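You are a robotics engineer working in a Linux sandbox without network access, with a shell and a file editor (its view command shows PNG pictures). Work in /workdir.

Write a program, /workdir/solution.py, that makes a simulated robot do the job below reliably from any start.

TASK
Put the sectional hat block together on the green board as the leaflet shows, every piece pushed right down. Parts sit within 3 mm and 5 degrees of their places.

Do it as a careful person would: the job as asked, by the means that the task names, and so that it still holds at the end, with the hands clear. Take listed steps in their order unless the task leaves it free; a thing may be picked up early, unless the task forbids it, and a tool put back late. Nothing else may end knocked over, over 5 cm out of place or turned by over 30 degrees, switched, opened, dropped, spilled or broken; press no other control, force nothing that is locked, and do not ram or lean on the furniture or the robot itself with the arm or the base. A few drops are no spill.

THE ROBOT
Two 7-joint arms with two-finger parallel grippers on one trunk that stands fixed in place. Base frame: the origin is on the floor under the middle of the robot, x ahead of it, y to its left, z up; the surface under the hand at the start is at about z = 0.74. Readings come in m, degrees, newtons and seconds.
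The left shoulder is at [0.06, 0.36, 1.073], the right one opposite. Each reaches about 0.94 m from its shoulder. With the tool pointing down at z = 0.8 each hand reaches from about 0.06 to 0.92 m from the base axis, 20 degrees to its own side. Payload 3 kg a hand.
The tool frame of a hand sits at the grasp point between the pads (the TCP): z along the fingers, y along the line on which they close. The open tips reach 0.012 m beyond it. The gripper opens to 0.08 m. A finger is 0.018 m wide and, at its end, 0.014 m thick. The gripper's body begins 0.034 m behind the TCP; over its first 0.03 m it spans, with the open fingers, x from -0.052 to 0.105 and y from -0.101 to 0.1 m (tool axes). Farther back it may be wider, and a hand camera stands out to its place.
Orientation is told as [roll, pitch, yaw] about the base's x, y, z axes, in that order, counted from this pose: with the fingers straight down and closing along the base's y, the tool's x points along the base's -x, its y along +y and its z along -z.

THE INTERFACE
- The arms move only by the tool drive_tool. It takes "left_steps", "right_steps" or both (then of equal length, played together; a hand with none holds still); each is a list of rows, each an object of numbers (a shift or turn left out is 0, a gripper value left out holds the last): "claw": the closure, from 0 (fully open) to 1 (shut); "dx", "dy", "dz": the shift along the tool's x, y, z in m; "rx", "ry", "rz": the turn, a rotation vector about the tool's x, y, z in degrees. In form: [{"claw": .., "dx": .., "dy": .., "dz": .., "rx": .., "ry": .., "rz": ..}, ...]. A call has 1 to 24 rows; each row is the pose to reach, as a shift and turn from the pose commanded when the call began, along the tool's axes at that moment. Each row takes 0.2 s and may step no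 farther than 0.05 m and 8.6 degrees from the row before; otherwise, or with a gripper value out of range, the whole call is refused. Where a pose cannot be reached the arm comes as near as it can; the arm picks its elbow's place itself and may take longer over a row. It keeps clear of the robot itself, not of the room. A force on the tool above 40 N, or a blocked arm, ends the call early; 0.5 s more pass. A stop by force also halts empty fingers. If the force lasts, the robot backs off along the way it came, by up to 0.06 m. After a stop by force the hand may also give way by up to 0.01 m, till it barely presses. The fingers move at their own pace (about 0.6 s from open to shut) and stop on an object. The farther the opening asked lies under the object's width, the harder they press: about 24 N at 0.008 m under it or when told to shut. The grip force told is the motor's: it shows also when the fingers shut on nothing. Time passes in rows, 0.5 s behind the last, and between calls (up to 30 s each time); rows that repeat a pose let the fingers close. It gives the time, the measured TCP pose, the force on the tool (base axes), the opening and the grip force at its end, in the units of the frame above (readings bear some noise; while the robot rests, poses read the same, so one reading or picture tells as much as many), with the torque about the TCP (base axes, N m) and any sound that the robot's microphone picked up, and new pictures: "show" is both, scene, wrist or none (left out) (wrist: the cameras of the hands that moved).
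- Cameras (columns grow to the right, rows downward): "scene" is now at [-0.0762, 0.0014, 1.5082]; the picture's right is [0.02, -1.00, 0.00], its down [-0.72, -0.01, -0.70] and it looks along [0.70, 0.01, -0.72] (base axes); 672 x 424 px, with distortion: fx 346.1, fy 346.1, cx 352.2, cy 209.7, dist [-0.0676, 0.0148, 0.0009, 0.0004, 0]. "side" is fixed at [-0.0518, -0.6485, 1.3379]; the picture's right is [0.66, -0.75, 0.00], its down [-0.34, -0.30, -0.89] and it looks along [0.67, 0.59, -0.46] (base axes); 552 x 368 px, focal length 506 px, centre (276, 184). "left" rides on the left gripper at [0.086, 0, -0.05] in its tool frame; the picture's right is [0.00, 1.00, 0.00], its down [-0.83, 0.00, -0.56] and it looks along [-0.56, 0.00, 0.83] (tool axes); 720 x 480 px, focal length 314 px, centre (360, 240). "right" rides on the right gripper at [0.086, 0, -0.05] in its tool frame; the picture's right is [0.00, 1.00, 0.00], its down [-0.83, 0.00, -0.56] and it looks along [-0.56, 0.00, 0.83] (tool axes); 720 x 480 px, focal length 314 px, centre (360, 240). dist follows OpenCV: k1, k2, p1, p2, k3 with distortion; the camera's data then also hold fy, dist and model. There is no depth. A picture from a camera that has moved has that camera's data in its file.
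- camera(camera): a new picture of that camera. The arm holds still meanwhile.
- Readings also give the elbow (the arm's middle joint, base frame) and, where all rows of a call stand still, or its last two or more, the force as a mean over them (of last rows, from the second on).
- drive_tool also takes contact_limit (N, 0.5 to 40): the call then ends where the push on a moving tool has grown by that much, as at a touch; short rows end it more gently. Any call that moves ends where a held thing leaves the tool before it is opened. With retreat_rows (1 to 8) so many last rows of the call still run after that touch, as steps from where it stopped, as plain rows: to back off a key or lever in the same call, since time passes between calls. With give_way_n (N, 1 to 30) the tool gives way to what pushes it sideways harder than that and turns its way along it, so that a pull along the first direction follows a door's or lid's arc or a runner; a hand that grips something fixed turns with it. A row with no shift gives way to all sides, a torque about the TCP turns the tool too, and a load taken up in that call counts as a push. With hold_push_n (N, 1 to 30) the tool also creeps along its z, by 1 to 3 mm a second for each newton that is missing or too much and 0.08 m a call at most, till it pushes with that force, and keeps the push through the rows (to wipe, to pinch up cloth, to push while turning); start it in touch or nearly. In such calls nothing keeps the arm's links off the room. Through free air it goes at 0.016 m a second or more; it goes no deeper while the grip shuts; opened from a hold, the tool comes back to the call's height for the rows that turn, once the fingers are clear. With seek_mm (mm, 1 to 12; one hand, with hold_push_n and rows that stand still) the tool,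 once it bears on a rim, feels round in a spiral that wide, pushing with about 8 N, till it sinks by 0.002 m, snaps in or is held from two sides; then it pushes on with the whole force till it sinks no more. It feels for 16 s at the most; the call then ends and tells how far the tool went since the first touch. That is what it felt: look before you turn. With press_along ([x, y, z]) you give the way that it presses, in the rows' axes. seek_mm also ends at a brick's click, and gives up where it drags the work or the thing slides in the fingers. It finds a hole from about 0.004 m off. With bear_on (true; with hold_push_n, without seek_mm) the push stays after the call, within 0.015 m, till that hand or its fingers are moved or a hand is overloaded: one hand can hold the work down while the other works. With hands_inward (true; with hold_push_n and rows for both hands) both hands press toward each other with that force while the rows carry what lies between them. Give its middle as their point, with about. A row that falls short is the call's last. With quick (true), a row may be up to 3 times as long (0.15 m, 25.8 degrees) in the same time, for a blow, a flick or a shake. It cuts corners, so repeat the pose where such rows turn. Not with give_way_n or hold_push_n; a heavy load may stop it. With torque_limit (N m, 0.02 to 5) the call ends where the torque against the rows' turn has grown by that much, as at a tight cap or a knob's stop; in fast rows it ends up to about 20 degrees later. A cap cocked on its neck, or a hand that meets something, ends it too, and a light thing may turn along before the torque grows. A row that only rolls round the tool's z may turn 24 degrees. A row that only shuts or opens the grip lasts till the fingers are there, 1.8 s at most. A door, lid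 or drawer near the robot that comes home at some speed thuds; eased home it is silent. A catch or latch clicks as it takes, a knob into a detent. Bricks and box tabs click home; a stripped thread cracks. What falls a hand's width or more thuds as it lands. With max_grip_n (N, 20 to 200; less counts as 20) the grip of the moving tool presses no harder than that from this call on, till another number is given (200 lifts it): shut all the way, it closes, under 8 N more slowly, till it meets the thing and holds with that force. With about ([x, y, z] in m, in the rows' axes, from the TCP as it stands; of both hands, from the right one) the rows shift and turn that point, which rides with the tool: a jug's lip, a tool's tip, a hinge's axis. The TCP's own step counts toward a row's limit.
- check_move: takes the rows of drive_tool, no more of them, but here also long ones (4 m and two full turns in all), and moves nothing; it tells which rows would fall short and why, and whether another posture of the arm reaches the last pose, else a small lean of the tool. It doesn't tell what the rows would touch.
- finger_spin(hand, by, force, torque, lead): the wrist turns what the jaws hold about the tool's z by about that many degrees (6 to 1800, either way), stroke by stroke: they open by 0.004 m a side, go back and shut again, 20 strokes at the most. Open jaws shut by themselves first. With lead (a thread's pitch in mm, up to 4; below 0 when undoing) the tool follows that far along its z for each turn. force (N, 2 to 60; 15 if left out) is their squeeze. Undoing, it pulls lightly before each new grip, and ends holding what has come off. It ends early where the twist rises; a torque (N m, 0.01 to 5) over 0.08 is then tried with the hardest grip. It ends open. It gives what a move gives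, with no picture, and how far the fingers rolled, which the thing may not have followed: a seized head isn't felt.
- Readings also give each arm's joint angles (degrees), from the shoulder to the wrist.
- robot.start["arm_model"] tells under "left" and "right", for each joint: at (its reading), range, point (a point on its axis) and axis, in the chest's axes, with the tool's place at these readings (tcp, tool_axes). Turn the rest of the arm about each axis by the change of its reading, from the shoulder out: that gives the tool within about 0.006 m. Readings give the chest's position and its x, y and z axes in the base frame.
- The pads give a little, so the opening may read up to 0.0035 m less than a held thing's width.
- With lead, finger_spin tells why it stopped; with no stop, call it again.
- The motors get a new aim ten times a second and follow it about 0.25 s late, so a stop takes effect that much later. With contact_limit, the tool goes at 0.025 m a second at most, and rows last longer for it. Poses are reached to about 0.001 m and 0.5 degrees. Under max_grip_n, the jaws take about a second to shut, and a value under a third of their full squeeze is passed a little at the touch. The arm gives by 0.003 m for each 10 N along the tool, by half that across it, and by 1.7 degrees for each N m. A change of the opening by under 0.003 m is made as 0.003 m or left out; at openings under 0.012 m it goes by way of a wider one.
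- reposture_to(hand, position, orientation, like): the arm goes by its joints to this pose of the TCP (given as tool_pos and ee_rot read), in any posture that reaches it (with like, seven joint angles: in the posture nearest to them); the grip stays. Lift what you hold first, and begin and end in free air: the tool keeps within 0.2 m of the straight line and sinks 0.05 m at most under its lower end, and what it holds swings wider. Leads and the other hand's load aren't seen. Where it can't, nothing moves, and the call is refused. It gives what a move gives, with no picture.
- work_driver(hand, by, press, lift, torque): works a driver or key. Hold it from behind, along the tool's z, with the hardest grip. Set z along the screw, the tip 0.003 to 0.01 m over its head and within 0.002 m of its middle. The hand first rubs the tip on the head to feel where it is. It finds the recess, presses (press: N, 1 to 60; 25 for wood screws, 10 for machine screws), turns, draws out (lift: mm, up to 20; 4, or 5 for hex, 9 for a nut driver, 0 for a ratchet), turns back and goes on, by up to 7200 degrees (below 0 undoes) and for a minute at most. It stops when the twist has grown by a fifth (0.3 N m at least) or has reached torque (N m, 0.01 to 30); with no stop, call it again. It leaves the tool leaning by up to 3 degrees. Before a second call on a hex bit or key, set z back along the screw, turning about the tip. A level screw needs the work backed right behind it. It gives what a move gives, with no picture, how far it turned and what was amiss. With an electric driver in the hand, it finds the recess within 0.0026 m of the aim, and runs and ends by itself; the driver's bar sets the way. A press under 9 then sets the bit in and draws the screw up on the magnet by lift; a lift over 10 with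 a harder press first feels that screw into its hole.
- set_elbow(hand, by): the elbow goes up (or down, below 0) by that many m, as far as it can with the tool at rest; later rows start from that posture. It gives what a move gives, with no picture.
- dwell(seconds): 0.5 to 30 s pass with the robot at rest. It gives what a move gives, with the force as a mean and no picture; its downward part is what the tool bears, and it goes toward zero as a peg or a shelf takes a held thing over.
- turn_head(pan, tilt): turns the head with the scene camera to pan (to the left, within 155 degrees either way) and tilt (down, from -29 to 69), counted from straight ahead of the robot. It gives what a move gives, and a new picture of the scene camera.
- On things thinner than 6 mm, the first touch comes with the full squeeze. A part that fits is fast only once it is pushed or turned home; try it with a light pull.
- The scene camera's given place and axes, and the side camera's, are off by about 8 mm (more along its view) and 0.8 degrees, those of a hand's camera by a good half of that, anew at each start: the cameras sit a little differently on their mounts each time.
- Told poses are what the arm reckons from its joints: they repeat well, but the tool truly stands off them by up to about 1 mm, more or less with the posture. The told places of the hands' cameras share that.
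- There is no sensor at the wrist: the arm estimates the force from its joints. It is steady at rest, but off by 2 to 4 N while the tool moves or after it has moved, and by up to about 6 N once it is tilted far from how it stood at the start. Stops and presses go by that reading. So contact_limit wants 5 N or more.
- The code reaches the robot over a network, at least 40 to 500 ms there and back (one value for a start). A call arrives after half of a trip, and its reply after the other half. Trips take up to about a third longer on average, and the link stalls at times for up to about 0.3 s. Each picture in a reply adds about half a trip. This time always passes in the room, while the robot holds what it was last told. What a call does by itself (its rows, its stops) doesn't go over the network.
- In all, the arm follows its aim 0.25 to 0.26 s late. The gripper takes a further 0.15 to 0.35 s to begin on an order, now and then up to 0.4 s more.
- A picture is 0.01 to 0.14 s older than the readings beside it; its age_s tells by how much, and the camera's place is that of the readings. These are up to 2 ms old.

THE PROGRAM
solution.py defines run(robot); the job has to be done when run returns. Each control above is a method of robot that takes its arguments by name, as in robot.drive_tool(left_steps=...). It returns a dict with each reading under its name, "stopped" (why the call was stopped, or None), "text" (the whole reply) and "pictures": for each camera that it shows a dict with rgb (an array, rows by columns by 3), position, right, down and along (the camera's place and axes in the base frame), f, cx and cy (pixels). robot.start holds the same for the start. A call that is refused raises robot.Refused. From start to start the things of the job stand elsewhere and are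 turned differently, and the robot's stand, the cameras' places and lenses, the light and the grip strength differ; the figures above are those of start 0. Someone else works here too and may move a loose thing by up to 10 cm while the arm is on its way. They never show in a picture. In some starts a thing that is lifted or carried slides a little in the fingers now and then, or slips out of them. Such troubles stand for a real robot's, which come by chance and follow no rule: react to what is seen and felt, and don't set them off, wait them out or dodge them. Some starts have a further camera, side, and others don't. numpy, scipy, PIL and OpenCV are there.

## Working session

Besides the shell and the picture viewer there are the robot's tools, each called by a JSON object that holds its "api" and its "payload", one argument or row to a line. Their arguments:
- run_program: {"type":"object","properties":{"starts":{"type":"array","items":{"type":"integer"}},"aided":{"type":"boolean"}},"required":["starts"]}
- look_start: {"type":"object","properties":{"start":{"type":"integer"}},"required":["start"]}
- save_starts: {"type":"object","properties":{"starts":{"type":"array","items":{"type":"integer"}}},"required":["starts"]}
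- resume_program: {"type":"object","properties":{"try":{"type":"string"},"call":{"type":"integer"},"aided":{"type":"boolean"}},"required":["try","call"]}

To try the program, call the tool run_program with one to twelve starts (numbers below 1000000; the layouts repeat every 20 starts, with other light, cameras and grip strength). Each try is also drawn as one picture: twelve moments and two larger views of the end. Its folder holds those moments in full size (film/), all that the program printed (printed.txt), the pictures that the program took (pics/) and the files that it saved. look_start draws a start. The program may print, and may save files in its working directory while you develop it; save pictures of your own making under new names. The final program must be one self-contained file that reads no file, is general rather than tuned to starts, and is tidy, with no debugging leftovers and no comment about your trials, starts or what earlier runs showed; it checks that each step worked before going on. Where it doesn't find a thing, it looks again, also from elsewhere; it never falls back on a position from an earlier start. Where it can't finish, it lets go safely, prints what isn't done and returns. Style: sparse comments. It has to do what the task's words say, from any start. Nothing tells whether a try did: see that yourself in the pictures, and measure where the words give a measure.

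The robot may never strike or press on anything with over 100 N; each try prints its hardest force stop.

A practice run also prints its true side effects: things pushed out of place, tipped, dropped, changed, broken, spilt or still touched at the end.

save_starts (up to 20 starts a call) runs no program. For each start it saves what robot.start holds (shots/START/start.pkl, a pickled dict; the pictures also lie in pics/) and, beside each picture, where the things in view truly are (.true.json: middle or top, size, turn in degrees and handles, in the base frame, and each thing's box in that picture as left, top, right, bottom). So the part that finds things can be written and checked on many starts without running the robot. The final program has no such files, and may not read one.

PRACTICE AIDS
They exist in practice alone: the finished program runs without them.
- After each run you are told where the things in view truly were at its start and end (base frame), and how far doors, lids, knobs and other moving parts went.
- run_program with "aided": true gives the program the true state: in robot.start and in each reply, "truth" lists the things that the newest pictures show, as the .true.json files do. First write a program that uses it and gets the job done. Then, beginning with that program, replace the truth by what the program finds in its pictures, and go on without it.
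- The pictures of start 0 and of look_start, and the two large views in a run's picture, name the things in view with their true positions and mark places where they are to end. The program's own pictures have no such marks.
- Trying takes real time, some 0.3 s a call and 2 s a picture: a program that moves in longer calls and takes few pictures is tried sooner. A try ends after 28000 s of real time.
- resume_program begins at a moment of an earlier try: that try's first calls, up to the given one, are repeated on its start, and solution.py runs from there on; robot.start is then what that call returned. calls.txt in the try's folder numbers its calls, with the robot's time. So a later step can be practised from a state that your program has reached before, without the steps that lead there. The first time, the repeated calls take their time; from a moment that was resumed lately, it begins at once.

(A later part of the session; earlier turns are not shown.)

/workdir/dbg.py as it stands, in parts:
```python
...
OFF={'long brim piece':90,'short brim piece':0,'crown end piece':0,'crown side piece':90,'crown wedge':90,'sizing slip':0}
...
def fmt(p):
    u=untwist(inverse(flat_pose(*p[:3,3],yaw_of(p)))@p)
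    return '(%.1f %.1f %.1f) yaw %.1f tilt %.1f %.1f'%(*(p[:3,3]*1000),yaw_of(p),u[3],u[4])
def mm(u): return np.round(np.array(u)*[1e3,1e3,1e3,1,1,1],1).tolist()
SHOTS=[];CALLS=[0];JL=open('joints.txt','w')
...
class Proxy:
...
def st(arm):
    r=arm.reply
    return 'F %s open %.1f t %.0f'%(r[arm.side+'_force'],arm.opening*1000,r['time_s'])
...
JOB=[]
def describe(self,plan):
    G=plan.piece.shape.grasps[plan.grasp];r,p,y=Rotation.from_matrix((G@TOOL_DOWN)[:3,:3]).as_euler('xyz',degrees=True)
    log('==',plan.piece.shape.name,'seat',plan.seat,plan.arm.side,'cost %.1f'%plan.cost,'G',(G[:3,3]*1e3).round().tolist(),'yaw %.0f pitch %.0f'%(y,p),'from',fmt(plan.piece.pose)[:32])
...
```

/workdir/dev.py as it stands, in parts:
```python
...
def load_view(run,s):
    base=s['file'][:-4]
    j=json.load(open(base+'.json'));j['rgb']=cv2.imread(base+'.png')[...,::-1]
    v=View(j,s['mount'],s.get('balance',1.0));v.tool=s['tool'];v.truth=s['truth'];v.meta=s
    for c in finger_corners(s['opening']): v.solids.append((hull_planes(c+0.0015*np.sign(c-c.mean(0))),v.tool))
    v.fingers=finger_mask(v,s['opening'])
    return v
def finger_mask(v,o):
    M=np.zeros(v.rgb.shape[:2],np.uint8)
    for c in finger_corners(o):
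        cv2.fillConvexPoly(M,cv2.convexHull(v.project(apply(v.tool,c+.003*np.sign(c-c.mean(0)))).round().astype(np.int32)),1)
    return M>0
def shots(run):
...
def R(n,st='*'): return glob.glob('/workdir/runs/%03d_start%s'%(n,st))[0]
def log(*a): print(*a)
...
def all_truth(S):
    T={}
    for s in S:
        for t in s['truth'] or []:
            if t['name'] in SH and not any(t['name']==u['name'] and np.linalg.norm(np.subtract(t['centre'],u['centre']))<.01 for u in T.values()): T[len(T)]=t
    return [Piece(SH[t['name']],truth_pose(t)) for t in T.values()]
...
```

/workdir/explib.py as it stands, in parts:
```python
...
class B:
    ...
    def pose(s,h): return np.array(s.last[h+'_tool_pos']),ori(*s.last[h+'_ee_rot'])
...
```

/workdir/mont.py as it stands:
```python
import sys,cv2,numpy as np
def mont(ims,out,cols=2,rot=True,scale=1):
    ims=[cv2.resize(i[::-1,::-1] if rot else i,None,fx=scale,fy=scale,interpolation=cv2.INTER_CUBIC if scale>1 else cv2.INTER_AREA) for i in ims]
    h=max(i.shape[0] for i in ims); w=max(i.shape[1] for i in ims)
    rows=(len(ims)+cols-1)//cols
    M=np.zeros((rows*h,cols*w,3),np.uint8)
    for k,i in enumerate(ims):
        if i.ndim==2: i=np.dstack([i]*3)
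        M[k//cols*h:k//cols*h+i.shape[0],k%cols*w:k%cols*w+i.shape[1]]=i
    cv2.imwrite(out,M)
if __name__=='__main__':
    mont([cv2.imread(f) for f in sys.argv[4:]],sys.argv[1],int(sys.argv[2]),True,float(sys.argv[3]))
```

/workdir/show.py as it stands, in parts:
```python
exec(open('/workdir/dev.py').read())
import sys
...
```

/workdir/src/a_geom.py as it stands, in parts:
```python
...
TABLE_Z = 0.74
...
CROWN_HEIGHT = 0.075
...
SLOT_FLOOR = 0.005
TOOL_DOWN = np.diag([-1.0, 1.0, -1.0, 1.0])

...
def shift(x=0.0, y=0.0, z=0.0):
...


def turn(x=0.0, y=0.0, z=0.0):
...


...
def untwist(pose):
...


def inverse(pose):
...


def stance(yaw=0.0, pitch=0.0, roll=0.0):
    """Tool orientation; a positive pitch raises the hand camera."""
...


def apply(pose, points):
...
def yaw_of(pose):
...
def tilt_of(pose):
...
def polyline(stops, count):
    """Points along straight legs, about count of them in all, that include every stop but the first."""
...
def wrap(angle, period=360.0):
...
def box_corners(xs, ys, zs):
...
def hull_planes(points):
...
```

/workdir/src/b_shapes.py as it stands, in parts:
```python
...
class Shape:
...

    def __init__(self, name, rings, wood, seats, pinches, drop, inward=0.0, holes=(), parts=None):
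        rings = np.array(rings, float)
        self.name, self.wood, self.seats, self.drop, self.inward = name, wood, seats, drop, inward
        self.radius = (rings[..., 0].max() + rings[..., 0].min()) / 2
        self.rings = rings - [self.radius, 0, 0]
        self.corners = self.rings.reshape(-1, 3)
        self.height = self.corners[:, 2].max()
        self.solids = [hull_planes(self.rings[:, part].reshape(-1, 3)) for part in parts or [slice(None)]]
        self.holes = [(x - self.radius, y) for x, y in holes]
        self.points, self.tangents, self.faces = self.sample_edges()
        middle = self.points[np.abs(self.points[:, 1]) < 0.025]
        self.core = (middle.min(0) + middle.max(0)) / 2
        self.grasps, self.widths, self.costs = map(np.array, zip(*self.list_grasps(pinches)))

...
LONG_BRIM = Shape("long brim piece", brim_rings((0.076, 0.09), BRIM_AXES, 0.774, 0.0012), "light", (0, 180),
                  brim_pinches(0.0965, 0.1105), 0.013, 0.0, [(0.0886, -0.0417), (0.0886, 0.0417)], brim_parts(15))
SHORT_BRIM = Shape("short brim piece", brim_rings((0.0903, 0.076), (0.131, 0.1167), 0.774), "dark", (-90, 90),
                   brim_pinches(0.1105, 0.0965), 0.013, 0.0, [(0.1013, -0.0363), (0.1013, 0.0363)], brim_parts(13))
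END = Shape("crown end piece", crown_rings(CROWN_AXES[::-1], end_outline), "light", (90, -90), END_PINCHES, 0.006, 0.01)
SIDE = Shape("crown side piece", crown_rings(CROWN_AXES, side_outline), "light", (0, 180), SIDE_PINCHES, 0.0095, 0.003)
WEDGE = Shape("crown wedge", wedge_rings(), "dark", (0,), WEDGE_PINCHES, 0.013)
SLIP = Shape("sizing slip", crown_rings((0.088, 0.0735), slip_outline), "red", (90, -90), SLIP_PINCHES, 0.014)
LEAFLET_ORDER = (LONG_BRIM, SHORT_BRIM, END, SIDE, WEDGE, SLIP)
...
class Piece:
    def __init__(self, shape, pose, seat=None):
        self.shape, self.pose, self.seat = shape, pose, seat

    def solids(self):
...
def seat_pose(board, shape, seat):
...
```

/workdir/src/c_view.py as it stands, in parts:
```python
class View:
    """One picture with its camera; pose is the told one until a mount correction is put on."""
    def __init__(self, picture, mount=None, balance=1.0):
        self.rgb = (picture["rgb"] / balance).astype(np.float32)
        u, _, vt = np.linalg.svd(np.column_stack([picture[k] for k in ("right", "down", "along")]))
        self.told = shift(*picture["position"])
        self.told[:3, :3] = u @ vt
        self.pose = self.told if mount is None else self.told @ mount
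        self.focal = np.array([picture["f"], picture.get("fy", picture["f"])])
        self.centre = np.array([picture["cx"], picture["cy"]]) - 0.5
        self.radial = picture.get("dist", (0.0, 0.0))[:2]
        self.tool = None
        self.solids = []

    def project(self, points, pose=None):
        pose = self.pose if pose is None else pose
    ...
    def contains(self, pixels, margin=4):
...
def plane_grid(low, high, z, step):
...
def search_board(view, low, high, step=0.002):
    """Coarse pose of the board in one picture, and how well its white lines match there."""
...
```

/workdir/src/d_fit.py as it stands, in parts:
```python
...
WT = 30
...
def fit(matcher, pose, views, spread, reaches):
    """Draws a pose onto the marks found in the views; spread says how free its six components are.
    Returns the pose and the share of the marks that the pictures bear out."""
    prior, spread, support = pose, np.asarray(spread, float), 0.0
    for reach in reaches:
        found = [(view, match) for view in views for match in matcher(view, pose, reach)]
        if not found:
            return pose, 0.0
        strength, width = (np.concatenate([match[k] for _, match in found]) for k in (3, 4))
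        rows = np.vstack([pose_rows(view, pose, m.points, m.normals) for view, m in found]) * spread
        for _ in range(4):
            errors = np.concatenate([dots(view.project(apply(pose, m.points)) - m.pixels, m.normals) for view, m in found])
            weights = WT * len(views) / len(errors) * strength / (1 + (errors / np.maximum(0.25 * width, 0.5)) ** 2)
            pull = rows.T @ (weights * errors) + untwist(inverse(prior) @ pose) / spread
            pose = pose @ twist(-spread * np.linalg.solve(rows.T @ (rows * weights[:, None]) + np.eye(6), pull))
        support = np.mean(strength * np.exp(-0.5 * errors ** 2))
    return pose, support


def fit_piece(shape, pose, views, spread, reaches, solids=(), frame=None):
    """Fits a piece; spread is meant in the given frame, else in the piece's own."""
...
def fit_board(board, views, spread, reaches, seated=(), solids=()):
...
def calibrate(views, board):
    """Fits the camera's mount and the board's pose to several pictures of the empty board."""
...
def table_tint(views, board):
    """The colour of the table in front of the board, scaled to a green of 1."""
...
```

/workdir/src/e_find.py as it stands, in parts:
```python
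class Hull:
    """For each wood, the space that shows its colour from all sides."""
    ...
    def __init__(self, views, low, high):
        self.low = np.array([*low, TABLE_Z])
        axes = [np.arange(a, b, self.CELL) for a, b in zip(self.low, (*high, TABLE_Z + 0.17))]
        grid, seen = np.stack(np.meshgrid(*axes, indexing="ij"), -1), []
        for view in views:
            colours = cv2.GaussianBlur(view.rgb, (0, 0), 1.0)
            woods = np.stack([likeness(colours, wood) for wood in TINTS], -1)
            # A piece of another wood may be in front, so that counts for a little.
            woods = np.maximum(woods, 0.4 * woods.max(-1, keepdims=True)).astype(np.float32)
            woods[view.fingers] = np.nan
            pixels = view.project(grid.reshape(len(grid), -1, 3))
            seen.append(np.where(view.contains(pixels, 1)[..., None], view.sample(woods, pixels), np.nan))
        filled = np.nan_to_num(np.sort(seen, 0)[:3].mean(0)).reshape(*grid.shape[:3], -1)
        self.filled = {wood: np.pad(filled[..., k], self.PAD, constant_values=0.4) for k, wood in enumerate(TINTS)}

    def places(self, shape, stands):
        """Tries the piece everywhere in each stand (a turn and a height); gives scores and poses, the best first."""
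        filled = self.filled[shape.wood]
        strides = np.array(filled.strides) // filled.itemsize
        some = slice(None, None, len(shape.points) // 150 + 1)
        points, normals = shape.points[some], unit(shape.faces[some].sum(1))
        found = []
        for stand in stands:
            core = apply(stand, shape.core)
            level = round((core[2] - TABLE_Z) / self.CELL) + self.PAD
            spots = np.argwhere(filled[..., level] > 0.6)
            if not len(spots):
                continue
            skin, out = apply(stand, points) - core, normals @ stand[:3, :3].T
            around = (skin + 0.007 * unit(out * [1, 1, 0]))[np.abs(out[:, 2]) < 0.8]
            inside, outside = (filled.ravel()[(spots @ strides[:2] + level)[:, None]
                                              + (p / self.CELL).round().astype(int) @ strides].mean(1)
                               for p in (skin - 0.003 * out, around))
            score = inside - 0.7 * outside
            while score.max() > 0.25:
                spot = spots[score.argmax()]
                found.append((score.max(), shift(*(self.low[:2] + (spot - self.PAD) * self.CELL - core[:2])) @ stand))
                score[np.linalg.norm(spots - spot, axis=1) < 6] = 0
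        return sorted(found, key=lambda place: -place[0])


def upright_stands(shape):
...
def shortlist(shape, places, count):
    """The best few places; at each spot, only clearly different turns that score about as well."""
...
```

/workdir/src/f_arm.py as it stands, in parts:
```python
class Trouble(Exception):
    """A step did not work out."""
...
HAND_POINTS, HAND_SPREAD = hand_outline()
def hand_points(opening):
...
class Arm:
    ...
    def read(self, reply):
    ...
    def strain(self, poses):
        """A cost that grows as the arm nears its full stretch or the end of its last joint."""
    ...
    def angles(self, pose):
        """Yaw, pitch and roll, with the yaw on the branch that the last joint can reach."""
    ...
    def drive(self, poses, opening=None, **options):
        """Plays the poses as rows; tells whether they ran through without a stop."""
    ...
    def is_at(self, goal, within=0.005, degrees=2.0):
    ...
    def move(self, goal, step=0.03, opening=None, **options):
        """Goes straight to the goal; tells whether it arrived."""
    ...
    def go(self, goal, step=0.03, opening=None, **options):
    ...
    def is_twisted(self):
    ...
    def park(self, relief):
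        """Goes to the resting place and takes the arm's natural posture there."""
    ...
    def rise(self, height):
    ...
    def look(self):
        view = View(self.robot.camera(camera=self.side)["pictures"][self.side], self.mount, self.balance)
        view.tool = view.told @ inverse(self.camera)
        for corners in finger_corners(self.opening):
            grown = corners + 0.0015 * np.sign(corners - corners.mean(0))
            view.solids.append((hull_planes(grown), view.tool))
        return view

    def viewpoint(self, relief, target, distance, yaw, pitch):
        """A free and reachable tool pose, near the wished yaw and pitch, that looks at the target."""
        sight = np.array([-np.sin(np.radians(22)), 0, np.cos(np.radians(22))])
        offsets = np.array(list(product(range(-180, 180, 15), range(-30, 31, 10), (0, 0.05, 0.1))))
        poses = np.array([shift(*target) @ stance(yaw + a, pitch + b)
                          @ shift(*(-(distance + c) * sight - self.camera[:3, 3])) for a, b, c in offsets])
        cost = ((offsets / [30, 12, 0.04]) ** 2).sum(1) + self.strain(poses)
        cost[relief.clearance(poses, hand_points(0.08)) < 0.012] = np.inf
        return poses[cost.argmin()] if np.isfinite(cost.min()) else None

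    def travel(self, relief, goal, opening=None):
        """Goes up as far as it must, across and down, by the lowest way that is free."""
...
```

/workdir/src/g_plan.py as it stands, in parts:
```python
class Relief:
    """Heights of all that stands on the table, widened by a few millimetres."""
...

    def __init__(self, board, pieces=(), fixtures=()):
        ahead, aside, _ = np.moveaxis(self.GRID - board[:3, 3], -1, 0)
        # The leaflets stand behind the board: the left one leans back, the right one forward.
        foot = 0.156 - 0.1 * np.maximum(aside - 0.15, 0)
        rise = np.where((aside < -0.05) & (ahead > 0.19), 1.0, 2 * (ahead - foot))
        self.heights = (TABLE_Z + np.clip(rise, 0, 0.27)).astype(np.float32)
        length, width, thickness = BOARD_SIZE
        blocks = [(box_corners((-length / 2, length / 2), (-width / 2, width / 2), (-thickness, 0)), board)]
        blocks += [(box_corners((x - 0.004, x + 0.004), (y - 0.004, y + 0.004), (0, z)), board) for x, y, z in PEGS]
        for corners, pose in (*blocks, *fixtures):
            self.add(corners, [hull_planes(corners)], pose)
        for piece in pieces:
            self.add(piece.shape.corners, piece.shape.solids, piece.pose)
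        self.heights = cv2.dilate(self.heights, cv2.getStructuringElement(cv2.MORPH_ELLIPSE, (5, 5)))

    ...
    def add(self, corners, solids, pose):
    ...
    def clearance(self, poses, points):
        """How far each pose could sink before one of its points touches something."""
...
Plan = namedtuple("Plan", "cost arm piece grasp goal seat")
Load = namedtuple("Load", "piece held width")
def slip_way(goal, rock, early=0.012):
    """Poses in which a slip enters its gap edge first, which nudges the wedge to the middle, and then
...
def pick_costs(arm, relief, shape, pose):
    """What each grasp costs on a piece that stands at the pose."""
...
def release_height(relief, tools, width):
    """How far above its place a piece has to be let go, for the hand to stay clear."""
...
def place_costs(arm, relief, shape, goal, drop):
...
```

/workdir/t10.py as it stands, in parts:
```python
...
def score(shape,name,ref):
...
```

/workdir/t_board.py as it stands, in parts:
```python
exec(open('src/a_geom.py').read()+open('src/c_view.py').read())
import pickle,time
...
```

```bash
cd /workdir && python - <<'E'
s=open('/workdir/src/e_find.py').read()
s=s.replace('''        grid, seen = np.stack(np.meshgrid(*axes, indexing="ij"), -1), []
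''','''        self.grid = grid = np.stack(np.meshgrid(*axes, indexing="ij"), -1)
        seen = []
''')
s=s.replace('''    def places(self''','''    def erase(self, piece):
        near = np.argwhere(np.linalg.norm(self.grid - apply(piece.pose, piece.shape.core), axis=-1) < 0.11)
        local = apply(inverse(piece.pose), self.grid[tuple(near.T)])
        inside = np.any([(local @ planes[:, :3].T + planes[:, 3] < 0.004).all(1) for planes in piece.shape.solids], 0)
        for filled in self.filled.values():
            filled[tuple(near[inside].T + self.PAD)] = 0

    def places(self''')
s=s.replace("while score.max() > 0.25:","while score.max() > 0.35:")
s+='''

def locate(shape, hull, views, stands, spread, solids):
    """The pose in which the pictures bear the piece out best, with its support."""
    best = (None, 0.0)
    for spot in shortlist(shape, hull.places(shape, stands), 6):
        fits = [fit_piece(shape, pose, views, spread, (0.006, 0.004, 0.002, 0.002), solids) for _, pose in spot]
        best = max(best, *fits, key=lambda found: found[1])
        if best[1] > 0.62:
            break
    return best
'''
open('/workdir/src/e_find.py','w').write(s)
E
cat > t15.py <<'E'
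exec(open('dev.py').read())
import sys
for st_ in sys.argv[1:]:
  S=shots(R(15,st_));T=all_truth(S)
  V=[load_view(0,s) for s in S if s['tag']=='survey']
  b=V[0].meta['board'][:3,3];t=time.time();P=[];out=[]
  for side,sg in (('left',1),('right',-1)):
    W=[v for v in V if v.meta['side']==side]
    H=Hull(W,(b[0]-.3,min(b[1]+sg*.1,b[1]+sg*.65)),(b[0]+.2,max(b[1]+sg*.1,b[1]+sg*.65)))
    for sh in (END,LONG_BRIM,SHORT_BRIM,SIDE,SLIP,WEDGE):
        for k in range(len(sh.seats)-sum(p.shape is sh for p in P)):
            p,su=locate(sh,H,W,upright_stands(sh),[.005,.005,.0004,.1,.1,5],[x for q in P for x in q.solids()])
            if su<.5:
                if su>.25: out.append('[no %s %.2f]'%(sh.name[:9],su))
                break
            P.append(Piece(sh,p));H.erase(P[-1])
            tt=[q for q in T if q.shape is sh and np.linalg.norm(q.pose[:3,3]-p[:3,3])<.015]
            e=untwist(inverse(tt[0].pose)@p) if tt else None
            ok=tt and np.linalg.norm(e[:2])<.0025 and abs(wrap(e[5],180 if sh is WEDGE else 360))<2.5
            out.append('%.2f'%su+('' if ok else ' BAD %s %s'%(sh.name,e is not None and mm(e))))
  print(st_,len(P),' '.join(out),'t',round(time.time()-t,1),flush=True)
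E
python t15.py 20 22 24 26 27 29 > tmp/a.txt & python t15.py 30 33 34 35 37 39 > tmp/b.txt; wait; cat tmp/a.txt tmp/b.txt
```

```text
20 11 0.86 0.84 0.80 0.77 0.85 0.90 0.84 0.77 0.70 0.72 0.68 t 7.5
22 11 0.81 0.79 0.73 0.68 0.83 0.85 0.85 0.77 0.66 0.59 0.66 t 7.8
24 11 0.82 0.79 0.79 0.74 0.84 0.86 0.78 0.72 0.66 0.69 0.71 t 10.7
26 11 0.88 0.86 0.82 0.79 0.81 0.70 0.66 0.70 0.64 0.60 0.60 t 10.3
27 11 0.86 0.88 0.79 0.73 0.89 0.88 0.86 0.72 0.66 0.68 0.66 t 7.5
29 11 0.77 0.80 0.70 0.62 0.88 0.87 0.76 0.71 0.67 0.78 0.72 t 7.4
30 11 0.75 0.77 0.74 0.71 0.83 0.91 0.84 0.80 0.63 0.63 0.73 t 9.4
33 11 0.81 0.75 0.72 0.67 0.94 0.94 0.79 0.78 0.67 0.65 0.67 t 7.6
34 11 0.84 0.85 0.79 0.78 0.76 0.82 0.73 0.68 0.57 0.61 0.65 t 9.0
35 11 0.87 0.86 0.79 0.76 0.90 0.96 0.83 0.80 0.67 0.69 0.78 t 9.9
37 11 0.82 0.84 0.73 0.69 0.81 0.89 0.76 0.79 0.66 0.69 0.72 t 7.0
39 11 0.85 0.87 0.82 0.72 0.85 0.89 0.76 0.62 0.66 0.68 0.66 BAD crown wedge [2.4, -1.0, -0.0, -0.0, -0.0, -179.5] t 7.3
```

```bash
cd /workdir && cp -r src src_v1 && python - <<'E'
s=open('src/a_geom.py').read()
s=s.replace('''TOOL_DOWN =''','''FLAT = (0.006, 0.006, 0.0004, 0.1, 0.1, 5)
FREE = (0.005, 0.005, 0.005, 5, 5, 5)
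TOOL_DOWN =''')
open('src/a_geom.py','w').write(s)

s=open('src/b_shapes.py').read()
s=s.replace("drop, inward=0.0, holes","drop, entry=(0.0, 0.02), holes")
s=s.replace("self.drop, self.inward = name, wood, seats, drop, inward","self.drop, self.entry = name, wood, seats, drop, entry")
s=s.replace("0.013, 0.0, [(0.0886","0.013, (0.0, 0.02), [(0.0886")
s=s.replace("0.013, 0.0, [(0.1013","0.013, (0.004, 0.0218), [(0.1013")
s=s.replace("END_PINCHES, 0.006, 0.01)","END_PINCHES, 0.006, (-0.01, 0.0195))")
s=s.replace("SIDE_PINCHES, 0.0095, 0.003)","SIDE_PINCHES, 0.0095, (-0.003, 0.0195))")
s=s.replace('''        self.shape, self.pose, self.seat = shape, pose, seat
''','''        self.shape, self.pose, self.seat, self.home = shape, pose, seat, pose

    def stands(self):
        return tilt_of(self.pose) < 3 and self.pose[2, 3] < TABLE_Z + SLOT_FLOOR + 0.002
''')
open('src/b_shapes.py','w').write(s)

s=open('src/c_view.py').read()
s=s.replace('''        self.solids = []
''','''        self.solids = []
        self.fingers = np.zeros(self.rgb.shape[:2], np.uint8)
''')
open('src/c_view.py','w').write(s)
s=open('src/e_find.py').read()
s=s.replace("woods[view.fingers] =","woods[view.fingers > 0] =")
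open('src/e_find.py','w').write(s)

s=open('src/d_fit.py').read()
s=s.replace("WT = 30\n\n\n","").replace("weights = WT * len(views)","weights = 30 * len(views)")
open('src/d_fit.py','w').write(s)

s=open('src/f_arm.py').read()
s=s.replace('''            view.solids.append((hull_planes(grown), view.tool))
''','''            view.solids.append((hull_planes(grown), view.tool))
            cv2.fillConvexPoly(view.fingers, cv2.convexHull(view.project(apply(view.tool, grown)).astype(np.int32)), 1)
''')
s=s.replace("cost[relief.clearance(poses, hand_points(0.08)) < 0.012] = np.inf","cost[(relief.clearance(poses, hand_points(0.08)) < 0.012) | (poses[:, 2, 3] < TABLE_Z + 0.11)] = np.inf")
open('src/f_arm.py','w').write(s)

s=open('src/g_plan.py').read()
s=s.replace("def __init__(self, board, pieces=(), fixtures=()):","def __init__(self, board, pieces):")
s=s.replace('''        for corners, pose in (*blocks, *fixtures):
''','''        holder = box_corners((-0.049, 0.049), (-0.046, 0.046), (-SLOT_FLOOR, 0.017))
        blocks += [(holder, piece.pose) for piece in pieces if piece.shape is SLIP and piece.stands()]
        for corners, pose in blocks:
''')
open('src/g_plan.py','w').write(s)
E
cat > src/h_job.py <<'E'


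class Job:
    def __init__(self, robot):
        self.robot = robot
        self.arms = [Arm(robot, "left"), Arm(robot, "right")]
        self.board = None
        self.pieces = []

    def relief(self, without=None):
        return Relief(self.board, [p for p in self.pieces if p is not without])

    def solids(self, without=None):
        return [solid for p in self.pieces if p is not without for solid in p.solids()]

    def seated(self):
        return [p for p in self.pieces if p.seat is not None]

    def open_seats(self, shape):
        return [seat for seat in shape.seats if all(p.shape is not shape or p.seat != seat for p in self.pieces)]

    def missing(self):
        """The kinds of the pieces whose places are not known, the most distinct first."""
        return [shape for shape in (END, LONG_BRIM, SHORT_BRIM, SIDE, SLIP, WEDGE)
                for _ in shape.seats[sum(p.shape is shape for p in self.pieces):]]

    def use(self, arm):
        """Clears the way for one arm."""
        for other in self.arms:
            if other is not arm or (other.is_twisted() and not other.load):
                other.park(self.relief())

    def look_around(self, arm, target, distance, wishes):
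        self.use(arm)
        relief, views = self.relief(), []
        for yaw, pitch in wishes:
            pose = arm.viewpoint(relief, target, distance, yaw * arm.sign, pitch)
            if pose is not None:
                arm.travel(relief, pose, 0.08)
                views.append(arm.look())
        return views

    def find_board(self):
        for arm in self.arms:
            arm.go(shift(z=max(0, 1.04 - arm.pose[2, 3])) @ arm.pose)
            arm.go(arm.rest)
        score, self.board = search_board(View(self.robot.camera(camera="scene")["pictures"]["scene"]), (0.35, -0.4), (0.9, 0.4))
        log("scene", round(score, 2), fmt(self.board))
        for arm in self.arms:
            views = self.look_around(arm, self.board[:3, 3], 0.3, [(0, 0)])
            score, self.board = search_board(views[0], self.board[:2, 3] - 0.08, self.board[:2, 3] + 0.08)
            views += self.look_around(arm, self.board[:3, 3], 0.25, [(0, -15), (-75, 10), (-150, 12)])
            arm.mount, arm.board, share = calibrate(views, self.board)
            self.board, arm.balance = arm.board, table_tint(views, arm.board)
            log(arm.side, mm(untwist(arm.mount)), fmt(arm.board), round(score, 2), round(share, 2))
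            self.survey(arm)

    def survey(self, arm, tumbled=False):
        views = []
        for aside, wishes in ((0.28, [(-150, 15), (-75, 15), (0, 15)]), (0.44, [(45, 5), (-30, 20), (-105, 15)])):
            views += self.look_around(arm, self.board[:3, 3] + [-0.05, aside * arm.sign, 0.03], 0.32, wishes)
        self.detect(views, self.board[:2, 3] + [-0.05, 0.36 * arm.sign], 0.3, tumbled)

    def scan(self, place):
        """Searches the surroundings of a place."""
        arm = min(self.arms, key=lambda arm: np.linalg.norm(arm.shoulder[:2] - place))
        wishes = [(45, 10), (-30, 20), (-100, 20), (-165, 15), (-60, -20)]
        self.detect(self.look_around(arm, np.r_[place, TABLE_Z + 0.03], 0.3, wishes), place, 0.22, True)

    def detect(self, views, middle, reach, tumbled):
        """Forgets loose pieces that have left their places, and finds the missing ones."""
        if len(views) < 3:
            return
        for piece in [p for p in self.pieces if p.seat is None and np.abs(p.pose[:2, 3] - middle).max() < reach]:
            core = apply(piece.pose, piece.shape.core)
            if sum(view.contains(view.project(core), 40) for view in views) >= 3:
                if fit_piece(piece.shape, piece.pose, views, FLAT, (0.003, 0.002), self.solids(piece))[1] < 0.45:
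                    log("  forget", piece.shape.name, fmt(piece.pose))
                    self.pieces.remove(piece)
        hull = Hull(views, middle - reach, middle + reach)
        for piece in self.pieces:
            hull.erase(piece)
        for shape in self.missing():
            pose, support = locate(shape, hull, views, upright_stands(shape), FLAT, self.solids())
            if support > 0.5:
                self.pieces.append(Piece(shape, pose))
                hull.erase(self.pieces[-1])
                self.found(self.pieces[-1], support, views)

    def plan_seating(self, piece, seat, relief, bare):
        """The cheapest way for one hand to take the piece straight to the seat."""
        shape, plans = piece.shape, []
        for arm in self.arms:
            taking = pick_costs(arm, relief, shape, piece.pose)
            for flip in (0, 180) if shape is WEDGE else (0,):
                goal = seat_pose(arm.board, shape, seat + flip)
                cost = taking + place_costs(arm, bare, shape, goal, shape.drop)
                plans.append(Plan(cost.min(), arm, piece, cost.argmin(), goal, seat))
        return min(plans, key=lambda plan: plan.cost)

    def free_spots(self, shape, relief):
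        """Poses on the bare table in which the piece has room around it."""
        reach = np.linalg.norm(shape.corners[:, :2], axis=1).max() + 0.02
        disc = plane_grid((-reach, -reach), (reach + 0.001, reach + 0.001), 0.001, 0.008).reshape(-1, 3)
        disc = disc[np.linalg.norm(disc[:, :2], axis=1) <= reach]
        spots = [shift(x, y, TABLE_Z) for x in np.arange(0.36, 0.7, 0.02) for y in np.arange(-0.4, 0.41, 0.04)]
        spots = [spot for spot in spots if relief.clearance(spot, disc) > 0]
        wishes = [self.board[:3, 3] + [-0.22, y, 0] for y in (0, -0.15, 0.15)]
        return [min(spots, key=lambda spot: np.linalg.norm(spot[:3, 3] - wish)) @ turn(z=yaw)
                for wish in wishes if spots for yaw in range(0, 360, 30)]

    def plan_detour(self, piece, seat, relief, bare):
        """The cheapest way to set the piece down where a new grip takes it to the seat."""
        shape, plans = piece.shape, [Plan(np.inf, *[None] * 5)]
        taking = [pick_costs(arm, relief, shape, piece.pose) for arm in self.arms]
        placing = [place_costs(arm, bare, shape, seat_pose(arm.board, shape, seat), shape.drop) for arm in self.arms]
        for spot in self.free_spots(shape, bare):
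            there = [pick_costs(arm, bare, shape, spot) for arm in self.arms]
            onward = np.add(there, placing).min()
            for arm, cost in zip(self.arms, np.add(taking, there) - shape.costs):
                plans.append(Plan(cost.min() + onward + 5, arm, piece, cost.argmin(), spot, None))
        return min(plans, key=lambda plan: plan.cost)

    def plan(self, shape):
        loose = [p for p in self.pieces if p.shape is shape and p.seat is None]
        seats, relief, plans = self.open_seats(shape), self.relief(), {}
        for piece in loose:
            bare = self.relief(piece)
            for seat in seats:
                plan = self.plan_seating(piece, seat, relief, bare)
                if plan.cost > 5 and shape is not SLIP:
                    plan = min(plan, self.plan_detour(piece, seat, relief, bare), key=lambda p: p.cost)
                plans[piece, seat] = plan
        pairings = [[plans[pair] for pair in zip(loose, order)] for order in permutations(seats)]
        pairing = min(pairings, key=lambda pairing: sum(min(plan.cost, 50) for plan in pairing))
        pairing = [plan for plan in pairing if np.isfinite(plan.cost)]
        if not pairing:
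            raise Trouble(f"no {shape.name} is where a hand can take it")
        return min(pairing, key=lambda plan: (plan.piece.stands(), plan.cost))

    def pick(self, arm, piece, grasp):
        shape, width = piece.shape, piece.shape.widths[grasp]
        tool, others = shape.grasps[grasp], self.solids(piece)
        self.use(arm)
        relief = self.relief()
        above = 0.01 - relief.clearance(piece.pose @ tool, hand_points(np.array([0, 0.03, 0.06, 0.08]))).min()
        arm.travel(relief, shift(z=above + 0.08) @ piece.pose @ tool, 0.08)
        spread, views, pose = FLAT if piece.stands() else FREE, [], piece.pose
        for height in (0.08, 0.005):
            arm.go(shift(z=above + height) @ pose @ tool)
            views.append(arm.look())
            pose, _ = fit_piece(shape, piece.pose, views, spread, (0.005, 0.003, 0.0015, 0.001), others)
            _, support = fit_piece(shape, pose, views[-1:], FLAT, (0.002, 0.001), others)
            log("  pre", mm(untwist(inverse(piece.pose) @ pose)), round(support, 2))
            if support < 0.42:
                raise Trouble(f"the {shape.name} is no longer in its place")
        piece.pose = pose
        arm.go(shift(z=above) @ pose @ tool, opening=width + 0.012)
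        arm.grip(width + 0.012)
        arm.go(pose @ tool, 0.005, contact_limit=12)
        arm.grip(0)
        if abs(arm.opening - width) > 0.003:
            raise Trouble(f"the fingers did not close on the {shape.name}")
        view = arm.look()
        pose, support = fit_piece(shape, pose, [view], (0.0007, 0.003, 0.0007, 0.7, 0.5, 3), (0.003, 0.002, 0.001, 0.001),
                                  others, view.tool)
        log("  shut", mm(untwist(inverse(piece.pose) @ pose)), round(support, 2), arm.opening)
        arm.load = Load(piece, inverse(view.tool) @ pose, arm.opening)

    def refit_load(self, arm):
        """Looks how the piece sits in the fingers now, for it may have slid or swung between the pads."""
        piece, held, width = arm.load
        view = arm.look()
        pose, support = fit_piece(piece.shape, view.tool @ held, [view], (0.0007, 0.0004, 0.0007, 0.7, 1.5, 0.7),
                                  (0.002, 0.001, 0.001), frame=view.tool)
        fits = [fit_piece(piece.shape, view.tool @ shift(x, 0, z) @ turn(y=angle) @ held, [view],
                          (0.004, 0.0005, 0.004, 1, 4, 1), (0.005, 0.003, 0.002, 0.001), frame=view.tool)
                for x, z, angle in product((-0.008, 0, 0.008), (0, 0.008), range(-24, 25, 8))]
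        other, better = max(fits, key=lambda found: found[1])
        log("  held", mm(untwist(inverse(view.tool) @ pose @ inverse(held))), round(support, 2),
            mm(untwist(inverse(view.tool) @ other @ inverse(held))), round(better, 2), "SLID" * int(better > support + 0.08))
        arm.load = Load(piece, inverse(view.tool) @ (other if better > support + 0.08 else pose), width)
        self.check_held(arm, view)
        return view

    def line_up(self, plan, hover):
        """Brings the piece to the hovering pose by sight; returns its goal as the last picture shows it."""
        arm, goal = plan.arm, plan.goal
        for _ in range(3):
            view = self.refit_load(arm)
            if plan.seat is not None:
                board, support = fit_board(arm.board, [view], (0.001, 0.001, 0.0003, 0.05, 0.05, 0.3), (0.003, 0.002, 0.001),
                                           self.seated(), Piece(plan.piece.shape, view.tool @ arm.load.held).solids())
                log("  board", mm(untwist(inverse(arm.board) @ board)), round(support, 2))
                goal = board @ inverse(arm.board) @ plan.goal if support > 0.3 else plan.goal
            tool = goal @ hover @ inverse(arm.load.held)
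            aligned = arm.is_at(tool, 0.003, 2.5)
            arm.go(tool)
            if aligned:
                break
        return goal

    def lower(self, plan, relief, goal, hover, attempt):
        """Lowers the piece into its place; tells whether it went down."""
        arm, shape, grip = plan.arm, plan.piece.shape, inverse(plan.arm.load.held)
        early = release_height(relief, goal @ grip, arm.load.width)
        if shape is SLIP and plan.seat is not None:
            ways = sorted((slip_way(goal, rock, early) for rock in (-1, 1)), key=lambda way: arm.strain(way @ grip).sum())
            way = ways[attempt % 2 if np.isfinite(arm.strain(ways[1] @ grip).sum()) else 0]
            arm.go(way[0] @ grip, 0.01)
        else:
            out, level = hover[0, 3], shape.entry[1]
            stops = [hover[:3, 3]] + [(out, 0, level), (0, 0, level)] * int(out != 0) + [(0, 0, early or -0.001)]
            way = [goal @ shift(*point) for point in polyline(stops, 24)]

        def is_down():
            error = untwist(inverse(goal) @ arm.pose @ arm.load.held)
            log("  down early %.1f" % (early * 1e3), mm(error), st(arm))
            return error[2] < min(early + 0.004, shape.drop + 0.003)

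        arm.drive([pose @ grip for pose in way], contact_limit=15)
        if attempt and shape is not SLIP and not is_down():
            arm.drive([arm.aim] * 2, hold_push_n=10, seek_mm=2 + 2 * attempt, press_along=(-arm.aim[2, :3]).tolist())
        return is_down()

    def deliver(self, plan):
        arm, piece, goal, shape = plan.arm, plan.piece, plan.goal, plan.piece.shape
        relief = self.relief(piece)
        above = 0.01 - relief.clearance(goal, shape.points)
        if plan.seat is not None and shape is WEDGE:
            above = CROWN_HEIGHT + 0.008
        above = max(above, release_height(relief, goal @ inverse(arm.load.held), arm.load.width) + 0.01)
        hover = shift(0.0 if plan.seat is None else shape.entry[0], 0, above)
        arm.travel(relief, goal @ hover @ inverse(arm.load.held))
        for attempt in range(4):
            goal = self.line_up(plan, hover)
            if self.lower(plan, relief, goal, hover, attempt):
                break
            arm.rise(above + goal[2, 3] - (arm.pose @ arm.load.held)[2, 3])
        else:
            raise Trouble(f"the {shape.name} did not go down")
        width, arm.load = arm.load.width, None
        arm.grip(width + {WEDGE: 0.0012, SLIP: 0.003}.get(shape, 0.008))
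        if shape is WEDGE and plan.seat is None:
            arm.grip(width + 0.008)
        piece.pose, piece.seat = plan.goal, plan.seat
        arm.rise(max(0.024 + goal[2, 3] + shape.height - arm.pose[2, 3], 0.01))

    def press(self, arm, piece):
        """Pushes the piece down with the closed fingertips; tells how far it still stands proud."""
        shape = piece.shape
        x = {LONG_BRIM: 0.0945, SHORT_BRIM: 0.1085, END: 0.052, SIDE: 0.044}.get(shape, shape.radius)
        spot = arm.board @ turn(z=piece.seat) @ shift(x, 0, shape.height)
        yaw, relief = arm.angles(arm.pose)[0], self.relief()
        offsets = np.array(list(product(range(-180, 180, 15), range(-36, 37, 6))))
        tools = np.array([shift(*spot[:3, 3]) @ shift(z=0.009 * abs(np.sin(np.radians(b)))) @ stance(yaw + a, b)
                          @ shift(z=-0.012) for a, b in offsets])
        cost = ((offsets / [120, 12]) ** 2).sum(1) + arm.strain(tools)
        cost[relief.clearance(tools, HAND_POINTS[HAND_POINTS[:, 2] < 0]) < 0.003] = np.inf
        if np.isinf(cost.min()):
            raise Trouble(f"the {shape.name} is out of reach")
        tool = tools[cost.argmin()]
        arm.travel(relief, shift(z=0.026) @ tool)
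        arm.grip(0)
        arm.move(shift(z=-0.003) @ tool, 0.004, contact_limit=15)
        proud = arm.pose[2, 3] - tool[2, 3]
        log("  press", offsets[cost.argmin()], round(proud * 1e3, 1), st(arm))
        if proud > 0.002:
            arm.drive([arm.aim] * 15, hold_push_n=25)
            proud = arm.pose[2, 3] - tool[2, 3]
            log("  push", round(proud * 1e3, 1), st(arm))
        arm.rise(0.025)
        return proud

    def inspect(self, arm, piece):
        """Tells whether the pictures show the piece in its seat."""
        yaw = arm.angles(arm.pose)[0] * arm.sign
        views = self.look_around(arm, apply(piece.pose, piece.shape.core), 0.2, [(yaw, 10)])
        pose, support = fit_piece(piece.shape, piece.pose, views, (0.002, 0.002, 0.0003, 0.1, 0.1, 2), (0.003, 0.002, 0.001),
                                  self.solids(piece))
        log("  inspect", mm(untwist(inverse(piece.pose) @ pose)), round(support, 2))
        self.check_seated(piece, views)
        return True

    def recover(self, plan):
        """Frees the hands and finds out anew where things are."""
        for arm in self.arms:
            if arm.load:
                return False
        if plan:
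            arm, piece = plan.arm, plan.piece
            place = (piece.pose if piece.seat is not None else arm.pose)[:2, 3]
            self.pieces.remove(piece)
            if arm.opening > 0.003:
                arm.grip(min(arm.opening + 0.01, 0.08))
            arm.rise(max(TABLE_Z + 0.13 - arm.pose[2, 3], 0.02))
            self.scan(place)
        for arm in self.arms:
            if self.missing() or not plan:
                self.survey(arm, True)
        return not self.missing()

    def build(self):
        self.find_board()
        for shape in LEAFLET_ORDER:
            troubles = 0
            while self.open_seats(shape):
                plan = None
                try:
                    plan = self.plan(shape)
                    self.describe(plan)
                    self.pick(plan.arm, plan.piece, plan.grasp)
                    self.deliver(plan)
                    if plan.seat is not None:
                        if self.press(plan.arm, plan.piece) > 0.0025 or not self.inspect(plan.arm, plan.piece):
                            raise Trouble(f"the {shape.name} is not down in its place")
                except Trouble as trouble:
                    troubles += 1
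                    log("TROUBLE", trouble)
                    if not self.recover(plan) or troubles > 3:
                        return
        self.use(None)
E
cat > aid.py <<'E'
def near_truth(views,shape,pose,d=.03):
    T=[t for v in views for t in (v.truth or []) if t['name']==shape.name]
    T=[t for t in T if np.linalg.norm(np.array(t['centre'])-apply(pose,[0,0,shape.height/2]))<d]
    return min(T,key=lambda t:np.linalg.norm(np.array(t['centre'])-apply(pose,[0,0,shape.height/2]))) if T else None
def terr(t,shape,pose):
    if t is None: return 'none'
    return 'd %s yaw %.1f tilt %s/%.1f'%(((apply(pose,[0,0,shape.height/2])-t['centre'])*1e3).round(1).tolist(),wrap(yaw_of(pose)-t['yaw']-OFF[shape.name],180 if shape is WEDGE else 360),t['tilt'],tilt_of(pose))
def found(self,piece,support,views): log('  found',piece.shape.name,fmt(piece.pose),round(support,2),terr(near_truth(views,piece.shape,piece.pose),piece.shape,piece.pose))
def check_held(self,arm,view):
    p=view.tool@arm.load.held;sh=arm.load.piece.shape
    if view.truth: log('    truth',terr(near_truth([view],sh,p),sh,p))
def check_seated(self,piece,views):
    if views and views[0].truth: log('    seated truth',terr(near_truth(views,piece.shape,piece.pose),piece.shape,piece.pose))
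Job.found,Job.check_held,Job.check_seated=found,check_held,check_seated
def run(robot):
    t=time.process_time()
    try:
        JOB.append(Job(Proxy(robot)));JOB[0].build()
    finally:
        pickle.dump(SHOTS,open('shots.pkl','wb'));log('cpu',time.process_time()-t,'seated',len(JOB[0].seated()))
E
python - <<'E'
s=open('/workdir/dev.py').read()
s=s.replace("return M>0","return M")
open('/workdir/dev.py','w').write(s)
E
./build.sh aid.py; cat t_plan.py
```

```text
exec(open('dev.py').read())
import sys
BO={0:(.69,.02),3:(.69,.02),7:(.69,.02),12:(.69,.02),13:(.69,.02),1:(.59,-.03),4:(.59,-.03),2:(.64,-.13),10:(.64,-.13),5:(.59,-.08),14:(.59,-.08),16:(.59,-.08),6:(.64,.07),8:(.59,.02),9:(.69,.07),11:(.69,-.03),17:(.69,-.03),15:(.74,.02),18:(.64,.02),19:(.69,-.08)}
class Rob: pass
for s in map(int,sys.argv[1:]):
    r=Rob();r.start=pickle.load(open(f'shots/{s}/start.pkl','rb'))
    job=Job(r);job.board=flat_pose(BO[s][0]+.002,BO[s][1],.758,0)
    for a in job.arms:a.board=job.board
    T={}
    for f in glob.glob(f'shots/{s}/pics/*.true.json'):
        j=json.load(open(f)); j=j if isinstance(j,list) else j.get('things',j)
        for t in j:
            if t['name'] in SH: T[(t['name'],tuple(t['centre']))]=t
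    job.pieces=[Piece(SH[t['name']],truth_pose(t)) for t in T.values()]
    t0=time.time();print('--- start',s,BO[s],len(job.pieces))
    for shape in LEAFLET_ORDER:
        while sum(p.shape is shape and p.seat is not None for p in job.pieces)<len(shape.seats):
            try: plan=job.plan(shape)
            except Trouble as e:
                print('FAIL',e)
                job.pieces=[p for p in job.pieces if p.shape is not shape]+[Piece(shape,seat_pose(job.board,shape,q),q) for q in shape.seats];continue
            early=release_height(job.relief(plan.piece),plan.goal@shape.grasps[plan.grasp],shape.widths[plan.grasp])
            if plan.cost>3.5 or plan.seat is None: print('early %4.1f'%(early*1e3),end=' ');job.describe(plan)
            plan.piece.pose,plan.piece.seat=plan.goal,plan.seat
    print('time %.0f'%(time.time()-t0))
```

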